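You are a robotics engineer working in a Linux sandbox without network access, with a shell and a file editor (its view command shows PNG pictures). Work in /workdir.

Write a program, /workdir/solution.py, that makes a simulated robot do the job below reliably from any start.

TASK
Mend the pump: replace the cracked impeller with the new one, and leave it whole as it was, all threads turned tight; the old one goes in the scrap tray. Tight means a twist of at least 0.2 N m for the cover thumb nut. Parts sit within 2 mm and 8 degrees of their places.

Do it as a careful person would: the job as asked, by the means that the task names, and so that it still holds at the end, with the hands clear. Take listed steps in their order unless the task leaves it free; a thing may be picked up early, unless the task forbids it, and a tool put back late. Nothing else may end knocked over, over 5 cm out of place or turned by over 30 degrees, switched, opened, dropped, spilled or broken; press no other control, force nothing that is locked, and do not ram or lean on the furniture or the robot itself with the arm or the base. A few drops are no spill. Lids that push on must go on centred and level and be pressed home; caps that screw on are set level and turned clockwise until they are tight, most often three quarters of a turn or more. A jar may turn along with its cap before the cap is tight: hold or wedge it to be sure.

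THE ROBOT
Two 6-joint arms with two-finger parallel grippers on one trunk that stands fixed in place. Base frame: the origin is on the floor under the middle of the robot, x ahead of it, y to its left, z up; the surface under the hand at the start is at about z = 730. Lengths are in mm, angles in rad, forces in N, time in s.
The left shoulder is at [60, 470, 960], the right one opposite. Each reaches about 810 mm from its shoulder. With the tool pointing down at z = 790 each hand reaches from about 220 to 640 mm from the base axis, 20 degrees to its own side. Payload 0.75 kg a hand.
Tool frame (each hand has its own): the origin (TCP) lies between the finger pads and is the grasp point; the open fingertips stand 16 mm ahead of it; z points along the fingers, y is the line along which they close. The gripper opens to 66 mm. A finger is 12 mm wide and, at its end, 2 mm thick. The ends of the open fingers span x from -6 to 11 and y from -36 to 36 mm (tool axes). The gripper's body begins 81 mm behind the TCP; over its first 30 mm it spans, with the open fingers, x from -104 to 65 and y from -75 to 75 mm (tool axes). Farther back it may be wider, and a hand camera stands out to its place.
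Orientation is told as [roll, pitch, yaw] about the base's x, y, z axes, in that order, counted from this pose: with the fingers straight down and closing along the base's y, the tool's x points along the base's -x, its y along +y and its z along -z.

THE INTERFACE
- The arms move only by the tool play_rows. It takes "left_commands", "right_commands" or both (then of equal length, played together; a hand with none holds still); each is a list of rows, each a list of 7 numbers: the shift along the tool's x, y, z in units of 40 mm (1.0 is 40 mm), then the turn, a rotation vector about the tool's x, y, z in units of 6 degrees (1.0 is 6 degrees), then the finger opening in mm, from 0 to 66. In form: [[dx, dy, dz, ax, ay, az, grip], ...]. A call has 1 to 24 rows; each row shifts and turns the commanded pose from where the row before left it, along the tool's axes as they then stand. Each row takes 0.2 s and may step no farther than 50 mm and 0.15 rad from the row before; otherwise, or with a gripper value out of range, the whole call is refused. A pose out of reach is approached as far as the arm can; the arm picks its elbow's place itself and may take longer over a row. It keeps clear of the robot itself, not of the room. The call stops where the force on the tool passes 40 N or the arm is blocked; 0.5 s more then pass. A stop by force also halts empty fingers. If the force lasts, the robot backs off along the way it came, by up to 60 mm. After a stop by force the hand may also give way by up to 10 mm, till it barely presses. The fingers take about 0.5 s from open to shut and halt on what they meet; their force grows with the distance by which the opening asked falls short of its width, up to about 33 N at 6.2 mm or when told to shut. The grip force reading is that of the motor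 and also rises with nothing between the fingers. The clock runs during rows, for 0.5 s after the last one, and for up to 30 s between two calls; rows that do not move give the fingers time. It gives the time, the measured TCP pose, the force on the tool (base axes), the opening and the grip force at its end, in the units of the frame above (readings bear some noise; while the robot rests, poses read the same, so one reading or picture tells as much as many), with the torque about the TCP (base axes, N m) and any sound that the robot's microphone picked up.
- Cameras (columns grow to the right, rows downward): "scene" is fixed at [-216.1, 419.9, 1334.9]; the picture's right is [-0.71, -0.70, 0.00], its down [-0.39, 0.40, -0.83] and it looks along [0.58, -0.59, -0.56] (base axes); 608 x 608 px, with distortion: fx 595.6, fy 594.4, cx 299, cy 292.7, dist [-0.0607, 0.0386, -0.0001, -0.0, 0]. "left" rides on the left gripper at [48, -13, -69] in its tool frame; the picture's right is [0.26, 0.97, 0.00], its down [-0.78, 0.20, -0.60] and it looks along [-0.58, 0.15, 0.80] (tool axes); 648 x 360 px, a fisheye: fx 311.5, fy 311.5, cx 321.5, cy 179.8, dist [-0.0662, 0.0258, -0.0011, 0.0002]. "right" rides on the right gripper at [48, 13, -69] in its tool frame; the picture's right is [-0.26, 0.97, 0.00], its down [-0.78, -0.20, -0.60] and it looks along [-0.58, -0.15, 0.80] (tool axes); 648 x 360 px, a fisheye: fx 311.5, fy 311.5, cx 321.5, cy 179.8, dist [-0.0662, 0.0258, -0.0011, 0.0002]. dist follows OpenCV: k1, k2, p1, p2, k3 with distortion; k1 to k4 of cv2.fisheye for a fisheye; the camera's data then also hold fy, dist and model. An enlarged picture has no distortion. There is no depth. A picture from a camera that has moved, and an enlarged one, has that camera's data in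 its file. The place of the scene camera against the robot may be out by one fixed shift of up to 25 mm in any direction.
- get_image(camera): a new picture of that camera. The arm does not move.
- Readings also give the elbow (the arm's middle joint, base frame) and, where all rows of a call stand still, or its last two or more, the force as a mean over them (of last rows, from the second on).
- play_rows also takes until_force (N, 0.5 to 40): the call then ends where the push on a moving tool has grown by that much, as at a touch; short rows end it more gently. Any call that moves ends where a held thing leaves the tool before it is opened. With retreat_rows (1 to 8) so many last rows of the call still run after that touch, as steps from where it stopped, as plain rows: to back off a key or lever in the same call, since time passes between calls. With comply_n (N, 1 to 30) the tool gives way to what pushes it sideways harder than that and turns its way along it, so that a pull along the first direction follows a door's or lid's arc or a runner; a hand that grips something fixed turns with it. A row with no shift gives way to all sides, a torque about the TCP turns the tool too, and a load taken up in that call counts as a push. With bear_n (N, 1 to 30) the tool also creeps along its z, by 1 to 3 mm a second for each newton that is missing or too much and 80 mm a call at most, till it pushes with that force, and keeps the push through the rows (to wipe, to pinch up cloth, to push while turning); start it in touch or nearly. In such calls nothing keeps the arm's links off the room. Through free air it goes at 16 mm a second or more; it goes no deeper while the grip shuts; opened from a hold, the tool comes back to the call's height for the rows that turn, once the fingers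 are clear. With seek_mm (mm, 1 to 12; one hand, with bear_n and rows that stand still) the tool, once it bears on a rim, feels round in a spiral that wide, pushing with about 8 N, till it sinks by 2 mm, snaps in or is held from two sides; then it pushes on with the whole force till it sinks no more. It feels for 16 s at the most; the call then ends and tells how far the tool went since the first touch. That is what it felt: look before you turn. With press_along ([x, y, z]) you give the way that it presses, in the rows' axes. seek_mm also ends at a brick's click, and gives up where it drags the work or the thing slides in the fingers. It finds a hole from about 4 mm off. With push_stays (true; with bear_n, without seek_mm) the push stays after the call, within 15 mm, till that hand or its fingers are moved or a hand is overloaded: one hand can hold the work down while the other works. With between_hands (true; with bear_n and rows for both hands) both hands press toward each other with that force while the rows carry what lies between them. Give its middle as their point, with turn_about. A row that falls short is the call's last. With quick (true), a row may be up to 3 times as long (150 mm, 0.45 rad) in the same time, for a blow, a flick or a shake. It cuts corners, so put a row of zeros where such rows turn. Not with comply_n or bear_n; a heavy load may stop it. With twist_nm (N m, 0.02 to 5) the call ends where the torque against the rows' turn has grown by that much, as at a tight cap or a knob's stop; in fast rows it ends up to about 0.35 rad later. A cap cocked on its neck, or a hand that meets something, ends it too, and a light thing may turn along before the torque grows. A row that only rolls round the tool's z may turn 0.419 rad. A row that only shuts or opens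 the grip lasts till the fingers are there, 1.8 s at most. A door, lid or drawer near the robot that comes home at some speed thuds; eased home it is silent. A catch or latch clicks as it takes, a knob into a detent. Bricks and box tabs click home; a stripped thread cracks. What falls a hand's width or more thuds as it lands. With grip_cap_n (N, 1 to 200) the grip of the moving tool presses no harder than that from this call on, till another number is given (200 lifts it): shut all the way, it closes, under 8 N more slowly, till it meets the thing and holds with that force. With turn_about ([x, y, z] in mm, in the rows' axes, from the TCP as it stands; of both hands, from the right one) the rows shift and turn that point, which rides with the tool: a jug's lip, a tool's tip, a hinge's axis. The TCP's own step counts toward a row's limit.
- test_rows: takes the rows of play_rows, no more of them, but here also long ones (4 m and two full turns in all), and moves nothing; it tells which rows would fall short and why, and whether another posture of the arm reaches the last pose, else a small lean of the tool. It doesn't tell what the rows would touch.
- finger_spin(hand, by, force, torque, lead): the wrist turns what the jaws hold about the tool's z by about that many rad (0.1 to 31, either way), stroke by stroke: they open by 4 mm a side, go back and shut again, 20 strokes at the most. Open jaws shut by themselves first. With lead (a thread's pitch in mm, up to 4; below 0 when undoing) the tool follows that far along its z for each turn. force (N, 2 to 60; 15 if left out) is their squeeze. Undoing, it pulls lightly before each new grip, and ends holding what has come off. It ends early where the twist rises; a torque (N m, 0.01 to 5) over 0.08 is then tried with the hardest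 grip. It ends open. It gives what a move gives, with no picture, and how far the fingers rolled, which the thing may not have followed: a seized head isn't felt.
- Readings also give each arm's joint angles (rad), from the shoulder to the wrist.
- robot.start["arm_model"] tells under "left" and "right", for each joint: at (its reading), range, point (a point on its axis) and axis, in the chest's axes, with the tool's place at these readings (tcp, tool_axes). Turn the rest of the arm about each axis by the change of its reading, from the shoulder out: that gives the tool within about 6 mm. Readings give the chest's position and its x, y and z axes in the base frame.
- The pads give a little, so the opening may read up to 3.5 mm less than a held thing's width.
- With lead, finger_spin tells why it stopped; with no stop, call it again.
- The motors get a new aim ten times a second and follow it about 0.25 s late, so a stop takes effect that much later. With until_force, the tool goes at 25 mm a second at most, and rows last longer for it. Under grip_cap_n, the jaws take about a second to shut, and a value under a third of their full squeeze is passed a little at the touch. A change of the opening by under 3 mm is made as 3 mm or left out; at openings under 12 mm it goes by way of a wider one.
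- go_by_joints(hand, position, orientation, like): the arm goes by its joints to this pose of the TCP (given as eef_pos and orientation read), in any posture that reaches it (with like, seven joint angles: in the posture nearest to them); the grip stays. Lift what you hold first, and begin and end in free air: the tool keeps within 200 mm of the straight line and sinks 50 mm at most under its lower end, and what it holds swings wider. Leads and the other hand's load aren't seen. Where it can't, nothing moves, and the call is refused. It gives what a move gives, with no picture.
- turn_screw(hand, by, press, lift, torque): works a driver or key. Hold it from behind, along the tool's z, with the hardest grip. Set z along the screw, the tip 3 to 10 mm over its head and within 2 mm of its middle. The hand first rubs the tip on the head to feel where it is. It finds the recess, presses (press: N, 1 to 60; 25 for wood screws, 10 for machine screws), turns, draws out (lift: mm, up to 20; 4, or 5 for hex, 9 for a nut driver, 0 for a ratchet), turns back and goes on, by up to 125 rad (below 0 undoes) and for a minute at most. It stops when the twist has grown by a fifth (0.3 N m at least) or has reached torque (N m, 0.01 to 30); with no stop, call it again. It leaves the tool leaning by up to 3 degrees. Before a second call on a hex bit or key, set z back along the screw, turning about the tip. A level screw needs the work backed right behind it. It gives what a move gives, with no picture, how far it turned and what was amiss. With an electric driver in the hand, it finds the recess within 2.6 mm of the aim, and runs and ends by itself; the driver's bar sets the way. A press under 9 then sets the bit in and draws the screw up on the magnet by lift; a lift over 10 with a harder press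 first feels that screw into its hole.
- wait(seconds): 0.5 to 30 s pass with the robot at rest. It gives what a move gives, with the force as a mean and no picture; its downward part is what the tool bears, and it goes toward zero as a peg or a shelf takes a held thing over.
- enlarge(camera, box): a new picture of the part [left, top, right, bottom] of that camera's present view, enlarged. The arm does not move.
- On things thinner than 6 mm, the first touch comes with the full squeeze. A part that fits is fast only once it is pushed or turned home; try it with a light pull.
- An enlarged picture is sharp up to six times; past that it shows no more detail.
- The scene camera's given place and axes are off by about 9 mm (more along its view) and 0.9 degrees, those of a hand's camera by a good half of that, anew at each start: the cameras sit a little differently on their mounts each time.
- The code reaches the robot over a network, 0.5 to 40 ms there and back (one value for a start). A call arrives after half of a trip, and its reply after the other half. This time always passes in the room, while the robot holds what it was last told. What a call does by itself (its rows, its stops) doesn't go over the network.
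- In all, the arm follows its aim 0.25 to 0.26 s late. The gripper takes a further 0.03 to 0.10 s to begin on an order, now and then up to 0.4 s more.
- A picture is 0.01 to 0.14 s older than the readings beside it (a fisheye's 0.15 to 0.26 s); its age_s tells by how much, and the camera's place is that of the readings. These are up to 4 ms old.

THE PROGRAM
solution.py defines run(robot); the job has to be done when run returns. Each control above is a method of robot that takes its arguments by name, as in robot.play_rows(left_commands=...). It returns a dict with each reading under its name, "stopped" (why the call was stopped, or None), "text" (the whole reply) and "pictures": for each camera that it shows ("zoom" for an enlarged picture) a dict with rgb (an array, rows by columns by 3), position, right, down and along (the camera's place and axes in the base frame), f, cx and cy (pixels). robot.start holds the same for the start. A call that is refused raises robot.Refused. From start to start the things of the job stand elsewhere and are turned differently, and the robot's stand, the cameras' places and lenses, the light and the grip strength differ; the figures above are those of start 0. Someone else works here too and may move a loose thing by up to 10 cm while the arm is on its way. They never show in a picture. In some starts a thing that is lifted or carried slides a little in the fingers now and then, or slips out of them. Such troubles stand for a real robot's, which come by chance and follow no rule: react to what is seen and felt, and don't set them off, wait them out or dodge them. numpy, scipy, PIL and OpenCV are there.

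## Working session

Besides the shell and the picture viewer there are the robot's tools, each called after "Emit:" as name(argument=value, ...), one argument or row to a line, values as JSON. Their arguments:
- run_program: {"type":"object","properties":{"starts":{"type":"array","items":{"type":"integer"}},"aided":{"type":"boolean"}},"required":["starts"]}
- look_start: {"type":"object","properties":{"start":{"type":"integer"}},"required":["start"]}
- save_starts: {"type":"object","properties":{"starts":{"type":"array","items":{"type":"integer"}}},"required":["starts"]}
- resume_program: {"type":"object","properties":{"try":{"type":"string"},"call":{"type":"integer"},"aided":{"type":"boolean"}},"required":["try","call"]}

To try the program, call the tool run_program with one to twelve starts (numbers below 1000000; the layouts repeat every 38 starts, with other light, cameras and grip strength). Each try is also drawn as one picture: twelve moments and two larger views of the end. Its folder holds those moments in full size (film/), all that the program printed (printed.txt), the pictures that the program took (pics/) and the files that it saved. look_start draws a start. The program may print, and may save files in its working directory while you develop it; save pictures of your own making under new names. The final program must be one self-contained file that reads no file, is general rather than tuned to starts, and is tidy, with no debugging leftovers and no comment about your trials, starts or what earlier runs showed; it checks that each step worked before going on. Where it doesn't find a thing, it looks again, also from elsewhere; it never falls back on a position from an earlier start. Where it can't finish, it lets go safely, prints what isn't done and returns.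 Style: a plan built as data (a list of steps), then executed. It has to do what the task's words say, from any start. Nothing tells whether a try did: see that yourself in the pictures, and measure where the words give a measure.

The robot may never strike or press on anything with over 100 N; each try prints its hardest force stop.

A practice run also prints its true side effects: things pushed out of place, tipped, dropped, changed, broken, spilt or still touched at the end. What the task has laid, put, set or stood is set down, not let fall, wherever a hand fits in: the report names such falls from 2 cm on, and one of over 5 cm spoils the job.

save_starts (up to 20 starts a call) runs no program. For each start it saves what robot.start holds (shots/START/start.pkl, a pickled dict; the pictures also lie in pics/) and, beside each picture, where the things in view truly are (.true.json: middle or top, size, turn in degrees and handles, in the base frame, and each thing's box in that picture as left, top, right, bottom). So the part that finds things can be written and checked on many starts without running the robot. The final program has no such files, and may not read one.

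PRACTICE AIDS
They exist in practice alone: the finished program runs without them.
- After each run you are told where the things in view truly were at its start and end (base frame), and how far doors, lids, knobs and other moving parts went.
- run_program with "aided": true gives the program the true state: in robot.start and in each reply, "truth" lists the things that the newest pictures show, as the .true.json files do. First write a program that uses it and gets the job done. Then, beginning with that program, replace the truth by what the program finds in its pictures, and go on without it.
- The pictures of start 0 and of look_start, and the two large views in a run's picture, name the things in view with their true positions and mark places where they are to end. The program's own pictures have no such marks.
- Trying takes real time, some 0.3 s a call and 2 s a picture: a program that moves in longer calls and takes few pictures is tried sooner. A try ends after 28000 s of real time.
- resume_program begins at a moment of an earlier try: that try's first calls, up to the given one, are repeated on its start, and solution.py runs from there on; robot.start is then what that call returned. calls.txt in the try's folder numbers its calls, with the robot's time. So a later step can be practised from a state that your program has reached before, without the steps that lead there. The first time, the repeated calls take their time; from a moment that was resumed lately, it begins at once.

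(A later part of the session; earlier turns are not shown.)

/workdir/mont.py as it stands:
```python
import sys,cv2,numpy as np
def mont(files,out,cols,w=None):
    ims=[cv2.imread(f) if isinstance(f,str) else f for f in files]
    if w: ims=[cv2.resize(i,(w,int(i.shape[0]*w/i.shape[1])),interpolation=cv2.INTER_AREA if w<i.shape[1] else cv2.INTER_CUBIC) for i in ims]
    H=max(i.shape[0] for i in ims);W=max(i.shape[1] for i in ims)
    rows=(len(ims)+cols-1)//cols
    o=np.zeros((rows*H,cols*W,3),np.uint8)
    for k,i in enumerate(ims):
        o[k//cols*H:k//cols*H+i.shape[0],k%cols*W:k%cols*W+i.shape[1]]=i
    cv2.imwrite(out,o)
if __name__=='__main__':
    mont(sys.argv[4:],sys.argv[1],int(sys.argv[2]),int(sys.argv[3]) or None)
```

Emit:
run_program(
  starts=[2],
  aided=true,
)

```text
start 2: the program ran to its end; ended at 0 s after 0 calls; force stops 0; side effects: none; picture: runs/004_start2/film.png
truly, at the start (base frame, mm): new impeller middle [253.0, -212.0, 752.0], turned -68.0 degrees; pump cover middle [400.0, -5.0, 821.0], turned -90.0 degrees; cover thumb nut middle [400.0, 49.0, 822.0], turned -90.0 degrees; cover thumb nut middle [400.0, -59.0, 822.0], turned -90.0 degrees; pump scrap top [422.0, 145.0, 734.0], turned -56.0 degrees; scrap tray middle [422.0, 145.0, 741.0], turned -56.0 degrees; leaflet middle [677.0, -108.0, 856.0], turned -99.0 degrees
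truly, at the end (base frame, mm): new impeller middle [253.0, -212.0, 752.0], turned -68.0 degrees; pump cover middle [400.0, -5.0, 821.0], turned -90.0 degrees; cover thumb nut middle [400.0, 49.0, 822.0], turned -90.0 degrees; cover thumb nut middle [400.0, -59.0, 822.0], turned -90.0 degrees; pump scrap top [422.0, 145.0, 734.0], turned -56.0 degrees; scrap tray middle [422.0, 145.0, 741.0], turned -56.0 degrees; leaflet middle [677.0, -108.0, 856.0], turned -99.0 degrees
['Refused', 'start']
[{"name": "new impeller", "centre": [253.0, -212.0, 752.0], "size": [58.0, 51.0, 44.0], "yaw": -68.0, "tilt": 0, "foot_top_z": [730.0, 774.0]}, {"name": "pump cover", "centre": [400.0, -5.0, 821.0], "size": [130.0, 76.0, 22.0], "yaw": -90.0, "tilt": 0, "foot_top_z": [810.0, 831.0]}, {"name": "cover thumb nut", "centre": [400.0, 49.0, 822.0], "size": [26.0, 26.0, 14.0], "yaw": -90.0, "tilt": 0, "foot_top_z": [815.0, 829.0]}, {"name": "cover thumb nut", "centre": [400.0, -59.0, 822.0], "size": [26.0, 26.0, 14.0], "yaw": -90.0, "tilt": 0, "foot_top_z": [815.0, 829.0]}, {"name": "pump scrap", "top": [422.0, 145.0, 734.0], "size": [92.0, 112.0], "yaw": -56.0}, {"name": "scrap tray", "centre": [422.0, 145.0, 741.0], "size": [100.0, 120.0, 22.0], "yaw": -56.0, "tilt": 0, "foot_top_z": [730.0, 752.0]}, {"name": "leaflet", "centre": [677.0, -108.0, 856.0], "size": [420.0, 215.0, 251.0], "yaw": -99.0, "tilt": 0, "foot_top_z": [730.0, 981.0]}]
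```

```bash
cd /workdir; cat shots/2/pics/000_scene.true.json | python3 -c "
import json,sys
for t in json.load(sys.stdin)['things']: print(t['name'],t.get('box'))"; cat > solution.py <<'E'
import numpy as np, cv2, json
def run(robot):
    for b in ([0,140,250,390],[10,170,130,290],[90,150,210,270],[60,250,180,370],[140,190,260,310],[225,280,335,390],[360,265,420,325]):
        r=robot.enlarge(camera='scene',box=b)
        print(b,r['text'],{k:(v.shape if k=='rgb' else v) for k,v in r['pictures']['zoom'].items()})
E
```

```text
new impeller [375, 278, 407, 310]
pump cover [259, 296, 309, 342]
cover thumb nut [268, 322, 285, 338]
cover thumb nut [283, 285, 299, 299]
pump scrap None
scrap tray [198, 378, 298, 449]
leaflet [9, 130, 246, 392]
```

Emit:
run_program(
  starts=[2],
)

```text
start 2: the program ran to its end; ended at 0 s after 7 calls; force stops 0; side effects: none; picture: runs/005_start2/film.png
truly, at the start (base frame, mm): new impeller middle [253.0, -212.0, 752.0], turned -68.0 degrees; pump cover middle [400.0, -5.0, 821.0], turned -90.0 degrees; cover thumb nut middle [400.0, 49.0, 822.0], turned -90.0 degrees; cover thumb nut middle [400.0, -59.0, 822.0], turned -90.0 degrees; pump scrap top [422.0, 145.0, 734.0], turned -56.0 degrees; scrap tray middle [422.0, 145.0, 741.0], turned -56.0 degrees; leaflet middle [677.0, -108.0, 856.0], turned -99.0 degrees
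truly, at the end (base frame, mm): new impeller middle [253.0, -212.0, 752.0], turned -68.0 degrees; pump cover middle [400.0, -5.0, 821.0], turned -90.0 degrees; cover thumb nut middle [400.0, 49.0, 822.0], turned -90.0 degrees; cover thumb nut middle [400.0, -59.0, 822.0], turned -90.0 degrees; pump scrap top [422.0, 145.0, 734.0], turned -56.0 degrees; scrap tray middle [422.0, 145.0, 741.0], turned -56.0 degrees; leaflet middle [677.0, -108.0, 856.0], turned -99.0 degrees
[0, 140, 250, 390] 2.40 times; it has an f, cx and cy of its own {'position': array([ 197.6,  974.4, 1466.5]), 'right': array([-0.9818, -0.1898,  0.    ]), 'down': array([-0.0966,  0.5   , -0.8606]), 'along': array([ 0.1633, -0.845 , -0.5093]), 'f': 1871.7, 'cx': 725.6, 'cy': 371.3, 'age_s': 0.038, 'rgb': (608, 608, 3)}
[10, 170, 130, 290] 4.98 times; it has an f, cx and cy of its own {'position': array([ 197.6,  974.4, 1466.5]), 'right': array([-0.9818, -0.1898,  0.    ]), 'down': array([-0.0966,  0.5   , -0.8606]), 'along': array([ 0.1633, -0.845 , -0.5093]), 'f': 3877.6, 'cx': 1451.7, 'cy': 619.3, 'age_s': 0.035, 'rgb': (608, 608, 3)}
[90, 150, 210, 270] 5.02 times; it has an f, cx and cy of its own {'position': array([ 197.6,  974.4, 1466.5]), 'right': array([-0.9818, -0.1898,  0.    ]), 'down': array([-0.0966,  0.5   , -0.8606]), 'along': array([ 0.1633, -0.845 , -0.5093]), 'f': 3907.5, 'cx': 1054.6, 'cy': 721.8, 'age_s': 0.042, 'rgb': (608, 608, 3)}
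[60, 250, 180, 370] 5.01 times; it has an f, cx and cy of its own {'position': array([ 197.6,  974.4, 1466.5]), 'right': array([-0.9818, -0.1898,  0.    ]), 'down': array([-0.0966,  0.5   , -0.8606]), 'along': array([ 0.1633, -0.845 , -0.5093]), 'f': 3904.8, 'cx': 1205.3, 'cy': 216.5, 'age_s': 0.038, 'rgb': (608, 608, 3)}
[140, 190, 260, 310] 5.04 times; it has an f, cx and cy of its own {'position': array([ 197.6,  974.4, 1466.5]), 'right': array([-0.9818, -0.1898,  0.    ]), 'down': array([-0.0966,  0.5   , -0.8606]), 'along': array([ 0.1633, -0.845 , -0.5093]), 'f': 3926.8, 'cx': 804.5, 'cy': 520.5, 'age_s': 0.045, 'rgb': (608, 608, 3)}
[225, 280, 335, 390] 5.51 times; it has an f, cx and cy of its own {'position': array([ 197.6,  974.4, 1466.5]), 'right': array([-0.9818, -0.1898,  0.    ]), 'down': array([-0.0966,  0.5   , -0.8606]), 'along': array([ 0.1633, -0.845 , -0.5093]), 'f': 4289.8, 'cx': 408.6, 'cy': 70.1, 'age_s': 0.041, 'rgb': (608, 608, 3)}
[360, 265, 420, 325] 10.10 times; it has an f, cx and cy of its own {'position': array([ 197.6,  974.4, 1466.5]), 'right': array([-0.9818, -0.1898,  0.    ]), 'down': array([-0.0966,  0.5   , -0.8606]), 'along': array([ 0.1633, -0.845 , -0.5093]), 'f': 7864.7, 'cx': -615.9, 'cy': 280.7, 'age_s': 0.048, 'rgb': (608, 608, 3)}
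```

```bash
cd /workdir; ls -R runs/005_start2; cat runs/005_start2/calls.txt; python3 mont.py v/m.png 3 0 $(ls runs/005_start2/pics/*zoom*.png | tail -6)
```

```text
runs/005_start2:
calls.txt
film
film.png
pics
printed.txt
solution.py

runs/005_start2/film:
00_0s.png
01_0s.png
02_0s.png
03_0s.png
04_0s.png
05_0s.png
06_0s.png
07_0s.png
08_0s.png
09_0s.png
10_0s.png
11_0s.png

runs/005_start2/pics:
000_left.json
000_left.png
000_right.json
000_right.png
000_scene.json
000_scene.png
001_zoom.json
001_zoom.png
002_zoom.json
002_zoom.png
003_zoom.json
003_zoom.png
004_zoom.json
004_zoom.png
005_zoom.json
005_zoom.png
006_zoom.json
006_zoom.png
007_zoom.json
007_zoom.png
1 0.1 s enlarge
2 0.1 s enlarge
3 0.1 s enlarge
4 0.1 s enlarge
5 0.2 s enlarge
6 0.2 s enlarge
7 0.3 s enlarge
```

View /workdir/v/m.png

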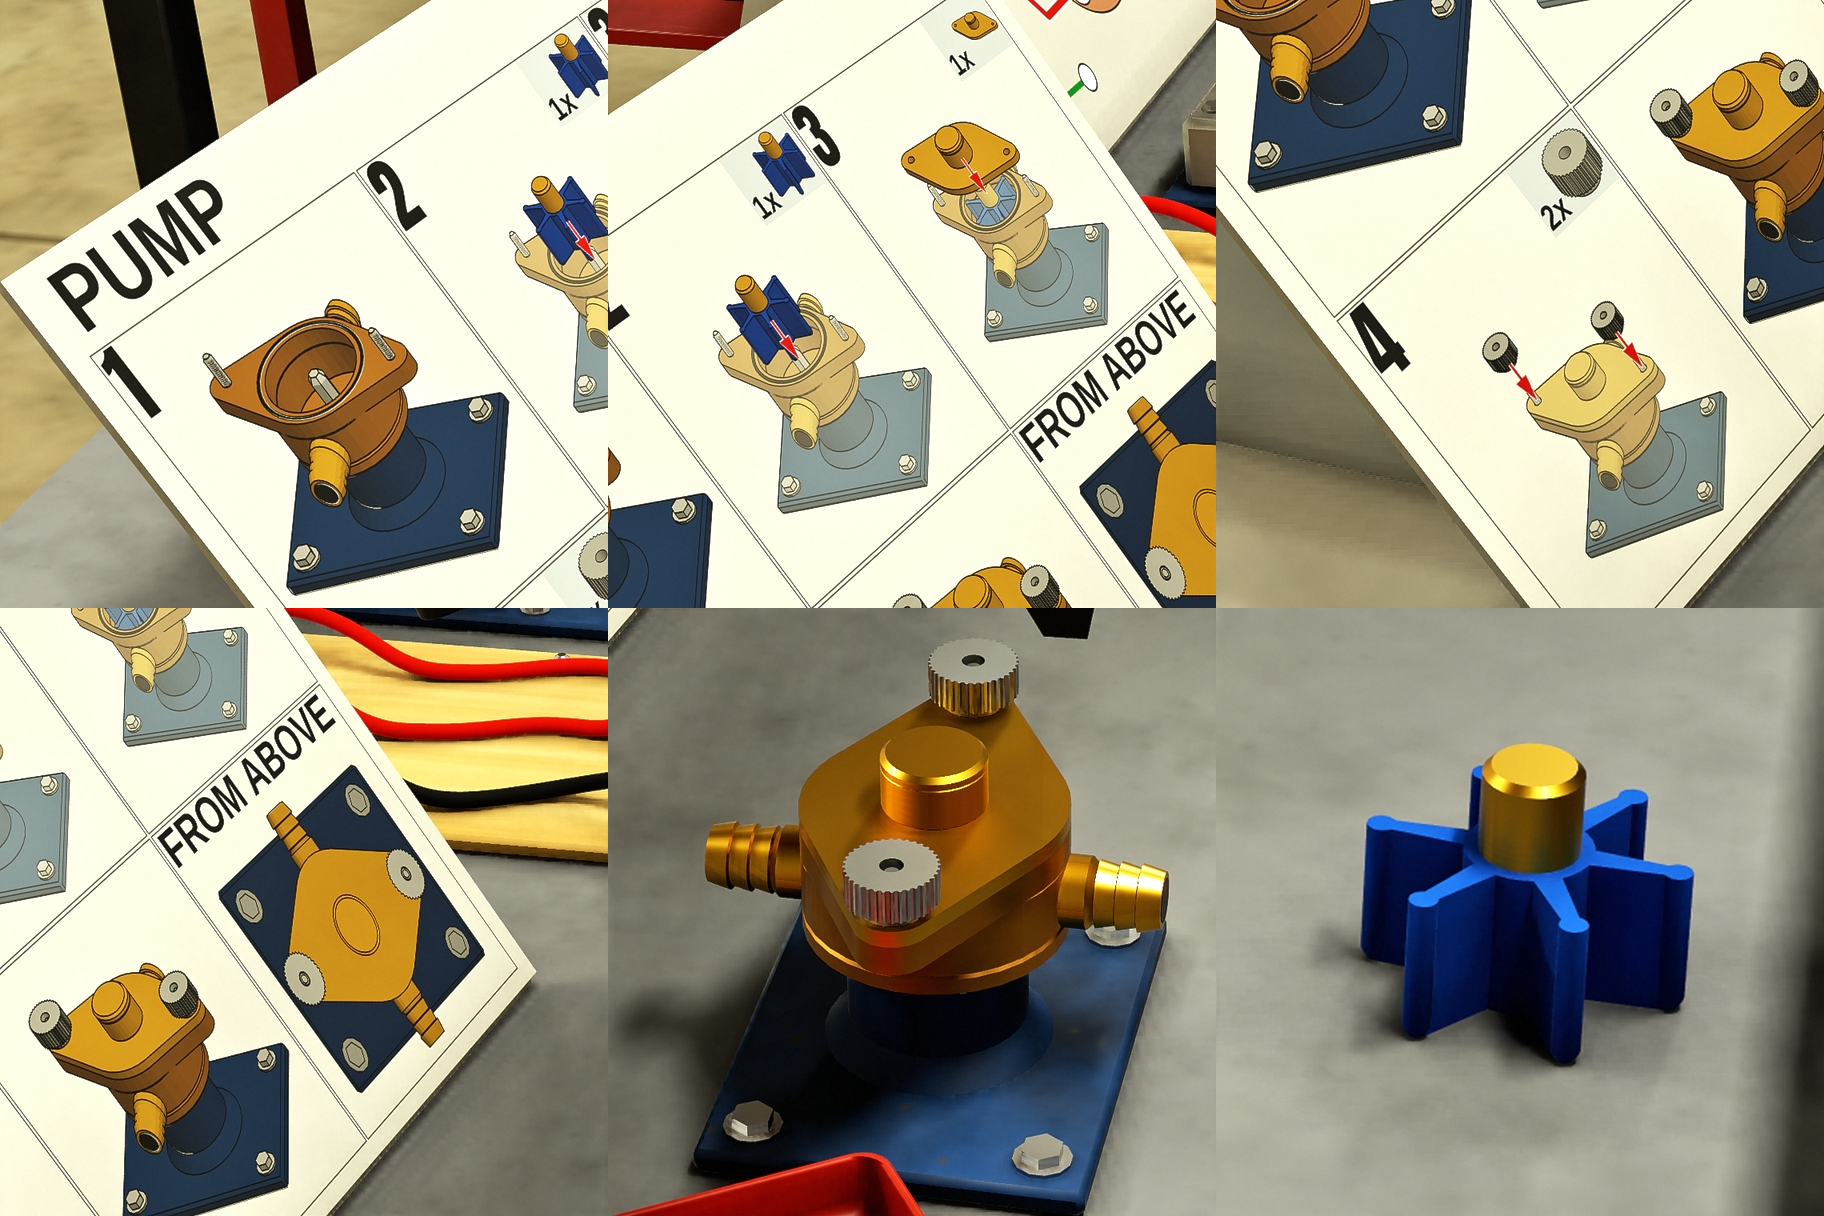

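```bash
cd /workdir; cat > lib0.py <<'E'
import numpy as np, cv2, json, time, os
from scipy.spatial.transform import Rotation as Rot
R0=np.diag([-1.,1,-1])
def R_of(o): return Rot.from_euler('xyz',o).as_matrix()@R0
def o_of(R): return Rot.from_matrix(R@R0).as_euler('xyz')
np.set_printoptions(precision=2,suppress=True,linewidth=200)
def rows_to(p,R,p2,R2,grip,step=40,astep=0.14):
    rv=Rot.from_matrix(R.T@R2).as_rotvec()
    n=max(1,int(np.ceil(np.linalg.norm(p2-p)/step)),int(np.ceil(np.linalg.norm(rv)/astep)))
    rows=[];Rk=R
    for k in range(n):
        d=Rk.T@(p2-p)/n
        rows.append([*(d/40),*(np.degrees(rv/n)/6),grip])
        Rk=Rk@Rot.from_rotvec(rv/n).as_matrix()
    return [[float(x) for x in r] for r in rows]
def show(r,h,tag=''):
    print(tag,'t',r['time_s'],'p',r[h+'_eef_pos'],'o',np.degrees(r[h+'_orientation']),'F',r[h+'_ft_force'],'M',r[h+'_moment'],'g',r[h+'_opening'],r[h+'_finger_force'],'stop',r['stopped'])
E
cat lib0.py > solution.py; cat >> solution.py <<'E'
def run(robot):
    print(os.getcwd(), os.listdir('.'))
    r=robot.start; h='right'
    cov=[t for t in r['truth'] if t['name']=='pump cover'][0]['centre']
    p=np.array(r[h+'_eef_pos']);R=R_of(r[h+'_orientation'])
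    t=time.time()
    r=robot.play_rows(left_commands=rows_to(np.array(r['left_eef_pos']),R_of(r['left_orientation']),np.array([300,330,1050.]),R0,66))
    print(r['text']); print(list(r.keys()), type(r['pictures']), list(r['pictures'].keys()),time.time()-t)
    tgt=np.array([cov[0],cov[1]-54,900.])
    r=robot.play_rows(right_commands=rows_to(p,R,tgt,R0,66)); print(tgt); show(r,h)
    for k in range(3):
        r=robot.play_rows(right_commands=[[0,0,0,0,0,0,66]]); show(r,h,'zero')
    for d in ([2,0,0],[2,0,0],[2,0,0],[-2,0,0],[-2,0,0],[-2,0,0],[0,2,0],[0,2,0],[0,2,0],[0,-2,0],[0,-2,0],[0,-2,0],[0,0,2],[0,0,2],[0,0,2],[0,0,-2],[0,0,-2],[0,0,-2]):
        r=robot.play_rows(right_commands=[[*(np.array(d)/40),0,0,0,66]]); show(r,h,str(d))
    r=robot.wait(seconds=2);show(r,h,'wait')
    t=time.time()
    r=robot.get_image(camera='right'); print(r['text'],list(r.keys()),time.time()-t)
    r=robot.enlarge(camera='right',box=[220,0,420,200]); print(r['text'],{k:(v.shape if k=='rgb' else v) for k,v in r['pictures']['zoom'].items()},time.time()-t)
    r=robot.enlarge(camera='right',box=[144,0,504,360]); print(r['text'],{k:(v.shape if k=='rgb' else v) for k,v in r['pictures']['zoom'].items()},time.time()-t)
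    r=robot.get_image(camera='scene')
    print(r['truth'])
E
```

```text
(no output)
```

Emit:
run_program(
  starts=[2],
  aided=true,
)

```text
start 2: the program ran to its end; ended at 22 s after 28 calls; force stops 0; side effects: none; picture: runs/006_start2/film.png
truly, at the start (base frame, mm): new impeller middle [253.0, -212.0, 752.0], turned -68.0 degrees; pump cover middle [400.0, -5.0, 821.0], turned -90.0 degrees; cover thumb nut middle [400.0, 49.0, 822.0], turned -90.0 degrees; cover thumb nut middle [400.0, -59.0, 822.0], turned -90.0 degrees; pump scrap top [422.0, 145.0, 734.0], turned -56.0 degrees; scrap tray middle [422.0, 145.0, 741.0], turned -56.0 degrees; leaflet middle [677.0, -108.0, 856.0], turned -99.0 degrees
truly, at the end (base frame, mm): new impeller middle [253.0, -212.0, 752.0], turned -68.0 degrees; pump cover middle [400.0, -5.0, 821.0], turned -90.0 degrees; cover thumb nut middle [400.0, 49.0, 822.0], turned -90.0 degrees; cover thumb nut middle [400.0, -59.0, 822.0], turned -90.0 degrees; pump scrap top [422.0, 145.0, 734.0], turned -56.0 degrees; scrap tray middle [422.0, 145.0, 741.0], turned -56.0 degrees; leaflet middle [677.0, -108.0, 856.0], turned -99.0 degrees; black lead boot middle [475.0, -431.0, 754.0], turned 0.0 degrees; black coil lead middle [590.0, -431.0, 752.0]
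.6] M [-0.17, 0.07, -0.03] g 65.9 0.1 stop None
[0, 0, -2] t 17.5 p [400.2, -57.8, 894.3] o [-0.23  0.23  0.  ] F [2.1, 3.7, 1.6] M [0.04, -0.09, 0.0] g 65.9 0.0 stop None
[0, 0, -2] t 18.2 p [399.8, -58.9, 894.1] o [-0.4   0.4   0.11] F [-3.9, -3.1, -1.1] M [0.14, -0.13, 0.02] g 65.9 0.1 stop None
[0, 0, -2] t 18.9 p [399.4, -59.5, 895.0] o [-0.63  0.63  0.11] F [-6.6, -7.2, -2.2] M [0.11, -0.1, -0.02] g 65.9 0.1 stop None
wait t 21.4 p [399.7, -59.3, 895.5] o [-0.52  0.63  0.11] F [-5.0, -4.6, -1.9] M [0.11, -0.09, -0.01] g 65.9 0.1 stop None
taken ['stopped', 'text', 'taken', 'truth', 'pictures'] 3.2707207202911377
2.66 times; it has an f, cx and cy of its own {'position': array([351.4, -46.6, 964.8]), 'right': array([ 0.25,  0.97, -0.01]), 'down': array([ 0.78, -0.2 ,  0.59]), 'along': array([ 0.57, -0.16, -0.81]), 'f': 828.4, 'cx': 329.2, 'cy': 587.4, 'age_s': 0.19, 'rgb': (648, 648, 3)} 5.0943284034729
1.29 times; it has an f, cx and cy of its own {'position': array([351.4, -46.6, 964.8]), 'right': array([ 0.25,  0.97, -0.01]), 'down': array([ 0.78, -0.2 ,  0.59]), 'along': array([ 0.57, -0.16, -0.81]), 'f': 403.2, 'cx': 317.6, 'cy': 323.4, 'age_s': 0.197, 'rgb': (648, 648, 3)} 6.891463041305542
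[{'name': 'new impeller', 'centre': [253.0, -212.0, 752.0], 'size': [58.0, 51.0, 44.0], 'yaw': -68.0, 'tilt': 0, 'foot_top_z': [730.0, 774.0]}, {'name': 'pump cover', 'centre': [400.0, -5.0, 821.0], 'size': [130.0, 76.0, 22.0], 'yaw': -90.0, 'tilt': 0, 'foot_top_z': [810.0, 831.0]}, {'name': 'cover thumb nut', 'centre': [400.0, 49.0, 822.0], 'size': [26.0, 26.0, 14.0], 'yaw': -90.0, 'tilt': 0, 'foot_top_z': [815.0, 829.0]}, {'name': 'cover thumb nut', 'centre': [400.0, -59.0, 822.0], 'size': [26.0, 26.0, 14.0], 'yaw': -90.0, 'tilt': 0, 'foot_top_z': [815.0, 829.0]}, {'name': 'pump scrap', 'top': [422.0, 145.0, 734.0], 'size': [92.0, 112.0], 'yaw': -56.0}, {'name': 'scrap tray', 'centre': [422.0, 145.0, 741.0], 'size': [100.0, 120.0, 22.0], 'yaw': -56.0, 'tilt': 0, 'foot_top_z': [730.0, 752.0]}, {'name': 'leaflet', 'centre': [677.0, -108.0, 856.0], 'size': [420.0, 215.0, 251.0], 'yaw': -99.0, 'tilt': 0, 'foot_top_z': [730.0, 981.0]}, {'name': 'black lead boot', 'centre': [475.0, -431.0, 754.0], 'size': [26.0, 16.0, 32.0], 'yaw': 0.0, 'tilt': 0, 'foot_top_z': [738.0, 770.0]}, {'name': 'black coil lead', 'centre': [590.0, -431.0, 752.0], 'corners': [[693.0, -431.0, 762.0], [693.0, -431.0, 762.0], [487.0, -431.0, 762.0], [487.0, -431.0, 762.0]], 'top_z': 763.0}]
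```

```bash
cd /workdir; cut -c1-600 runs/006_start2/printed.txt; ls runs/006_start2/pics; cat runs/006_start2/calls.txt | head -5;  python3 mont.py v/m.png 2 0 $(ls runs/006_start2/pics/*.png | tail -4)
```

```text
/workdir/runs/006_start2 ['.link', 'solution.py', 'printed.txt', 'pics']
time_s: 1.8
left_eef_pos: [301.6, 330.3, 1049.2]
left_orientation: [-0.005, 0.005, -0.002]
left_ft_force: [4.5, -4.4, 2.0]
left_moment: [-0.09, -0.21, 0.01]
left_opening: 65.9
left_finger_force: 0.1
left_joint angles: [0.518, -0.262, 0.0, 1.887, 0.007, 1.518, 0.517]
left_elbow: [43.1, 480.0, 1265.1]
right_eef_pos: [313.0, -166.3, 1061.1]
right_orientation: [-0.009, 0.007, 0.002]
right_ft_force: [0.8, -0.1, 0.3]
right_moment: [0.0, 0.1, 0.03]
right_opening: 65.9
right_finger_force: 0.1
right_joint angles: [0.876, 0.129, 0.0, 1.405, 0.0, 1.618, 0.873]
right_elbow: [122.1, -395.0, 1249.9]
left joints allow a turn about the tool's z of: [3.491, -2.443]
chest position: [0.0, -0.1, 960.1]
chest axes: [[1.0, 0.0, 0.0], [0.0, 1.0, 0.0], [0.0, 0.0, 1.0]]
['stopped', 'text', 'time_s', 'left_eef_pos', 'left_orientation', 'left_ft_force', 'left_moment', 'left_opening', 'left_finger_force', 'left_joint angles', 'left_elbow', 'right_eef_pos', 'right_orientation', 'right_ft_force', 'right_moment', 'right_opening', 'right_finger_force', 'right_joint angles', 'right_elbow', "left joints allow a turn about the tool's z of", 'chest position', 'chest axes', 'truth', 'pictures'] <class 'dict'> [] 1.8455376625061035
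[400. -59. 900.]
 t 3.5 p [396.9, -63.7, 903.1] o [-0.29  0.29  0.11] F [-7.1, -9.7, -1.5] M [-0.2, 0.11, -0.01] g 65.9 0.1 stop None
zero t 4.2 p [397.4, -62.5, 902.2] o [-0.17  0.23  0.11] F [-7.7, -8.7, -0.6] M [-0.1, 0.04, 0.01] g 65.9 0.1 stop None
zero t 5.0 p [397.5, -62.4, 902.2] o [-0.17  0.23  0.11] F [-7.5, -7.9, -1.2] M [-0.11, 0.01, 0.0] g 65.9 0.0 stop None
zero t 5.7 p [397.6, -62.2, 902.3] o [-0.17  0.23  0.11] F [-7.3, -9.1, -0.3] M [-0.13, 0.03, -0.01] g 65.9 0.1 stop None
[2, 0, 0] t 6.4 p [398.1, -61.5, 902.0] o [-0.11  0.11  0.11] F [-1.2, -2.7, 2.0] M [-0.16, 0.11, 0.02] g 65.9 0.1 stop None
[2, 0, 0] t 7.2 p [396.7, -61.1, 900.9] o [-0.11  0.23  0.11] F [4.0, 3.8, 3.1] M [-0.15, 0.11, 0.05] g 65.9 0.1 stop None
[2, 0, 0] t 7.9 p [395.5, -60.8, 899.8] o [-0.23  0.23  0.11] F [3.9, 4.2, 2.1] M [-0.12, 0.08, 0.02] g 65.9 0.1 stop None
[-2, 0, 0] t 8.6 p [395.3, -60.9, 899.8] o [-0.29  0.29  0.11] F [-5.6, -6.9, -1.5] M [0.06, -0.12, 0.01] g 65.9 0.0 stop None
[-2, 0, 0] t 9.4 p [396.4, -59.7, 903.0] o [0.   0.11 0.11] F [-8.5, -10.5, -3.0] M [0.11, -0.14, 0.01] g 65.9 0.1 stop None
[-2, 0, 0] t 10.1 p [398.2, -59.4, 903.3] o [0.11 0.   0.11] F [-8.8, -9.3, -2.1] M [0.15, -0.13, 0.0] g 65.9 0.1 stop None
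[0, 2, 0] t 10.8 p [399.6, -58.4, 902.7] o [0.   0.11 0.11] F [-8.8, -11.4, -1.0] M [0.13, -0.14, 0.0] g 65.9 0.0 stop None
[0, 2, 0] t 11.6 p [400.7, -57.1, 903.8] o [0.   0.11 0.11] F [-8.7, -9.9, -2.4] M [0.12, -0.11, 0.03] g 65.9 0.0 stop None
[0, 2, 0] t 12.3 p [400.9, -55.3, 903.3] o [0.   0.11 0.11] F [-8.1, -10.7, -1.0] M [0.09, -0.15, 0.0] g 65.9 0.2 stop None
[0, -2, 0] t 13.1 p [401.0, -55.2, 903.2] o [0.   0.11 0.11] F [-4.0, -4.2, 0.0] M [-0.03, -0.02, 0.06] g 65.9 0.1 stop None
[0, -2, 0] t 13.8 p [400.4, -56.0, 900.8] o [-0.11  0.23  0.11] F [3.2, 4.5, 2.3] M [-0.14, 0.11, -0.03] g 65.9 0.1 stop None
[0, -2, 0] t 14.5 p [400.5, -57.4, 899.1] o [-0.23  0.29  0.11] F [3.8, 5.5, 1.8] M [-0.16, 0.08, -0.02] g 65.9 0.0 stop None
[0, 0, 2] t 15.2 p [400.2, -57.5, 897.0] o [-0.34  0.29  0.11] F [4.2, 5.1, 2.1] M [-0.16, 0.1, 0.01] g 65.9 0.1 stop None
[0, 0, 2] t 16.0 p [399.9, -57.9, 895.2] o [-0.23  0.29  0.  ] F [4.2, 5.1, 1.7] M [-0.15, 0.1, -0.03] g 65.9 0.0 stop None
[0, 0, 2] t 16.7 p [400.3, -57.6, 894.6] o [-0.11  0.23  0.  ] F [3.9, 5.0, 1.6] M [-0.17, 0.07, -0.03] g 65.9 0.1 stop None
[0, 0, -2] t 17.5 p [400.2, -57.8, 894.3] o [-0.23  0.23  0.  ] F [2.1, 3.7, 1.6] M [0.04, -0.09, 0.0] g 65.9 0.0 stop None
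[0, 0, -2] t 18.2 p [399.8, -58.9, 894.1] o [-0.4   0.4   0.11] F [-3.9, -3.1, -1.1] M [0.14, -0.13, 0.02] g 65.9 0.1 stop None
[0, 0, -2] t 18.9 p [399.4, -59.5, 895.0] o [-0.63  0.63  0.11] F [-6.6, -7.2, -2.2] M [0.11, -0.1, -0.02] g 65.9 0.1 stop None
wait t 21.4 p [399.7, -59.3, 895.5] o [-0.52  0.63  0.11] F [-5.0, -4.6, -1.9] M [0.11, -0.09, -0.01] g 65.9 0.1 stop None
taken ['stopped', 'text', 'taken', 'truth', 'pictures'] 3.2707207202911377
2.66 times; it has an f, cx and cy of its own {'position': array([351.4, -46.6, 964.8]), 'right': array([ 0.25,  0.97, -0.01]), 'down': array([ 0.78, -0.2 ,  0.59]), 'along': array([ 0.57, -0.16, -0.81]), 'f': 828.4, 'cx': 329.2, 'cy': 587.4, 'age_s': 0.19, 'rgb': (648, 648, 3)} 5.0943284034729
1.29 times; it has an f, cx and cy of its own {'position': array([351.4, -46.6, 964.8]), 'right': array([ 0.25,  0.97, -0.01]), 'down': array([ 0.78, -0.2 ,  0.59]), 'along': array([ 0.57, -0.16, -0.81]), 'f': 403.2, 'cx': 317.6, 'cy': 323.4, 'age_s': 0.197, 'rgb': (648, 648, 3)} 6.891463041305542
[{'name': 'new impeller', 'centre': [253.0, -212.0, 752.0], 'size': [58.0, 51.0, 44.0], 'yaw': -68.0, 'tilt': 0, 'foot_top_z': [730.0, 774.0]}, {'name': 'pump cover', 'centre': [400.0, -5.0, 821.0], 'size': [130.0, 76.0, 22.0], 'yaw': -90.0, 'tilt': 0, 'foot_top_z': [810.0, 831.0]}, {'name': 'cover thumb nut', 'centre': [400.0, 49.0, 822.0], 'size': [26.0, 26.0, 14.0], 'yaw': -90.0, 'tilt': 0, 'foot_top_z': [815.0, 829.0]}, {'name': 'cover thumb nut', 'centre': [400.0, -59.0, 822.0], 'size': [26.0, 26.0, 14.0], 'yaw': -90.0, 'tilt': 0, 'foot_top_z': [815.0, 829.0]}, {'name': 'pump scrap', 'top
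000_left.json
000_left.png
000_right.json
000_right.png
000_scene.json
000_scene.png
029_right.json
029_right.png
030_zoom.json
030_zoom.png
031_zoom.json
031_zoom.png
032_scene.json
032_scene.png
1 1.8 s play_rows
2 3.5 s play_rows
3 4.2 s play_rows
4 5.0 s play_rows
5 5.7 s play_rows
```

View /workdir/v/m.png

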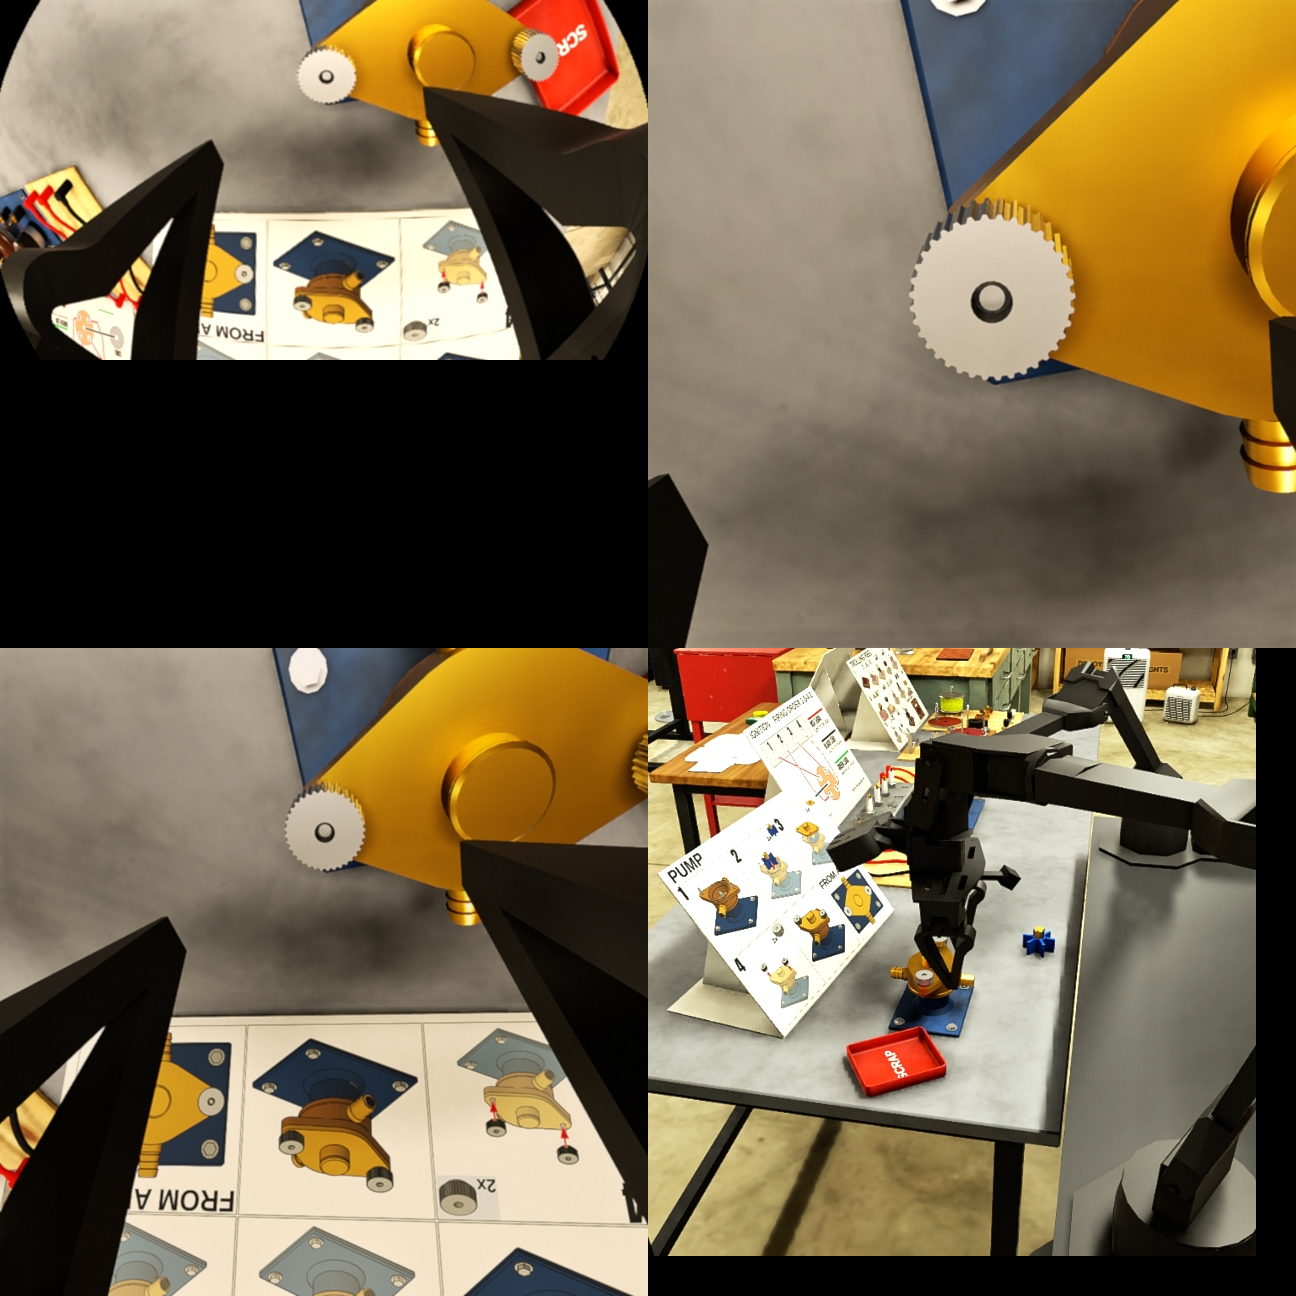

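```bash
cd /workdir; cat > lib0.py <<'E'
import numpy as np, cv2, json, time, os, pickle
from scipy.spatial.transform import Rotation as Rot
R0=np.diag([-1.,1,-1])
def R_of(o): return Rot.from_euler('xyz',o).as_matrix()@R0
def o_of(R): return Rot.from_matrix(R@R0).as_euler('xyz')
def rv(v): return Rot.from_rotvec(v).as_matrix()
def lg(R): return Rot.from_matrix(R).as_rotvec()
np.set_printoptions(precision=2,suppress=True,linewidth=200)
J6=[0,1,3,4,5,6]
class Kin:
    def __init__(s,start,h):
        m=start['arm_model'][h]; c=np.array([0,0,960.])
        s.at=np.array(m['at'])[J6]; s.pt=np.array(m['point'])[J6]+c
        s.ax=np.array(m['axis'])[J6]; s.ax/=np.linalg.norm(s.ax,axis=1)[:,None]
        s.tcp=np.array(m['tcp'])+c; s.R=Rot.from_matrix(np.array(m['tool_axes']).T).as_matrix()
    def fk(s,q,jac=False):
        R=np.eye(3);t=np.zeros(3);A=[];P=[]
        for a,p,d in zip(s.ax,s.pt,q-s.at):
            A.append(R@a);P.append(R@p+t)
            Rj=rv(a*d); t=t+R@(p-Rj@p); R=R@Rj
        p=R@s.tcp+t
        if jac: return p,R@s.R,np.vstack([np.cross(A,p-np.array(P)).T,np.array(A).T])
        return p,R@s.R
    def ik(s,p,R,q):
        q=np.array(q,float)
        for i in range(50):
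            pp,RR,J=s.fk(q,True)
            e=np.r_[p-pp,lg(R@RR.T)]
            d=np.linalg.solve(J,e); d*=min(1,0.3/max(abs(d).max(),1e-9)); q+=d
            if abs(d).max()<1e-7:break
        return q
def rows_to(p,R,p2,R2,grip,step=40,astep=0.14):
    v=lg(R.T@R2)
    n=max(1,int(np.ceil(np.linalg.norm(p2-p)/step)),int(np.ceil(np.linalg.norm(v)/astep)))
    rows=[];Rk=R
    for k in range(n):
        d=Rk.T@(p2-p)/n
        rows.append([*(d/40),*(np.degrees(v/n)/6),grip])
        Rk=Rk@rv(v/n)
    return [[float(x) for x in r] for r in rows]
def show(r,h,tag=''):
    print(tag,'t',r['time_s'],'p',r[h+'_eef_pos'],'o',np.degrees(r[h+'_orientation']),'F',r[h+'_ft_force'],'M',r[h+'_moment'],'g',r[h+'_opening'],r[h+'_finger_force'],'stop',r['stopped'])
def pose(yaw,lean=0): return rv([0,0,np.radians(yaw)])@rv([0,-np.radians(lean),0])@R0
class Dev:
    def __init__(s,robot):
        s.robot=robot; s.r=robot.start; s.log=[]; s.n=0
        s.cmd={h:(np.array(s.r[h+'_eef_pos']),R_of(s.r[h+'_orientation'])) for h in('left','right')}
        s.grip={h:66 for h in s.cmd}
        s.add('start',{},s.r)
    def add(s,name,kw,r):
        rr={k:v for k,v in r.items() if k!='pictures'}
        rr['pictures']={c:{k:v for k,v in p.items() if k!='rgb'} for c,p in r['pictures'].items()}
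        s.log.append(dict(n=s.n,name=name,kw=kw,r=rr,cmd=dict(s.cmd)))
        pickle.dump(s.log,open('log.pkl','wb'))
    def call(s,name,**kw):
        r=getattr(s.robot,name)(**kw); s.n+=1
        if 'time_s' in r: s.r=r
        s.add(name,kw,r); return r
    def go(s,h,p,R,grip=None,step=40,extra=0,**kw):
        if grip is not None: s.grip[h]=grip
        p=np.array(p,float)
        rows=rows_to(*s.cmd[h],p,R,s.grip[h],step)+[[0,0,0,0,0,0,s.grip[h]]]*extra
        s.cmd[h]=(p,R)
        for i in range(0,len(rows),24):
            r=s.call('play_rows',**{h+'_commands':rows[i:i+24]},**kw)
        return r
E
cat lib0.py > solution.py; cat >> solution.py <<'E'
def run(robot):
    D=Dev(robot); rng=np.random.default_rng(0)
    cov=np.array([t for t in D.r['truth'] if t['name']=='pump cover'][0]['centre'])
    t0=time.time()
    for h,sg in (('left',1),('right',-1)):
        o='right' if h=='left' else 'left'
        D.go(o,[250,-sg*350,1050],R0)
        sh=np.array([60,sg*470.])
        v=cov[:2]-sh; az=np.degrees(np.arctan2(v[1],v[0])); u=np.r_[v/np.linalg.norm(v),0]; w=np.cross([0,0,1],u)
        for (a,b,z,yaw,lean) in [(-50,0,930,0,0),(-50,0,900,0,0),(-50,0,900,40,0),(-50,0,900,-40,0),(-40,0,900,0,12),(0,0,880,0,15),(-120,0,930,0,0),(-70,50,900,-20,0),(-70,-50,900,20,0),(-50,0,870,0,0),(-50,0,900,0,0)]:
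            p=np.r_[cov[:2],z]+a*u+b*w
            r=D.go(h,p,pose(az+yaw,lean),extra=2); show(r,h,str(p))
            D.call('get_image',camera=h)
        p0,R_=D.cmd[h]
        for k in range(25):
            sc=rng.choice([1,3,8])
            r=D.go(h,p0+rng.normal(size=3)*sc,rv(rng.normal(size=3)*sc*0.003)@R_)
        D.go(h,p0+[0,0,60],R_)
        D.go(h,[250,sg*350,1050],R0)
    print('real',time.time()-t0)
E
```

```text
(no output)
```

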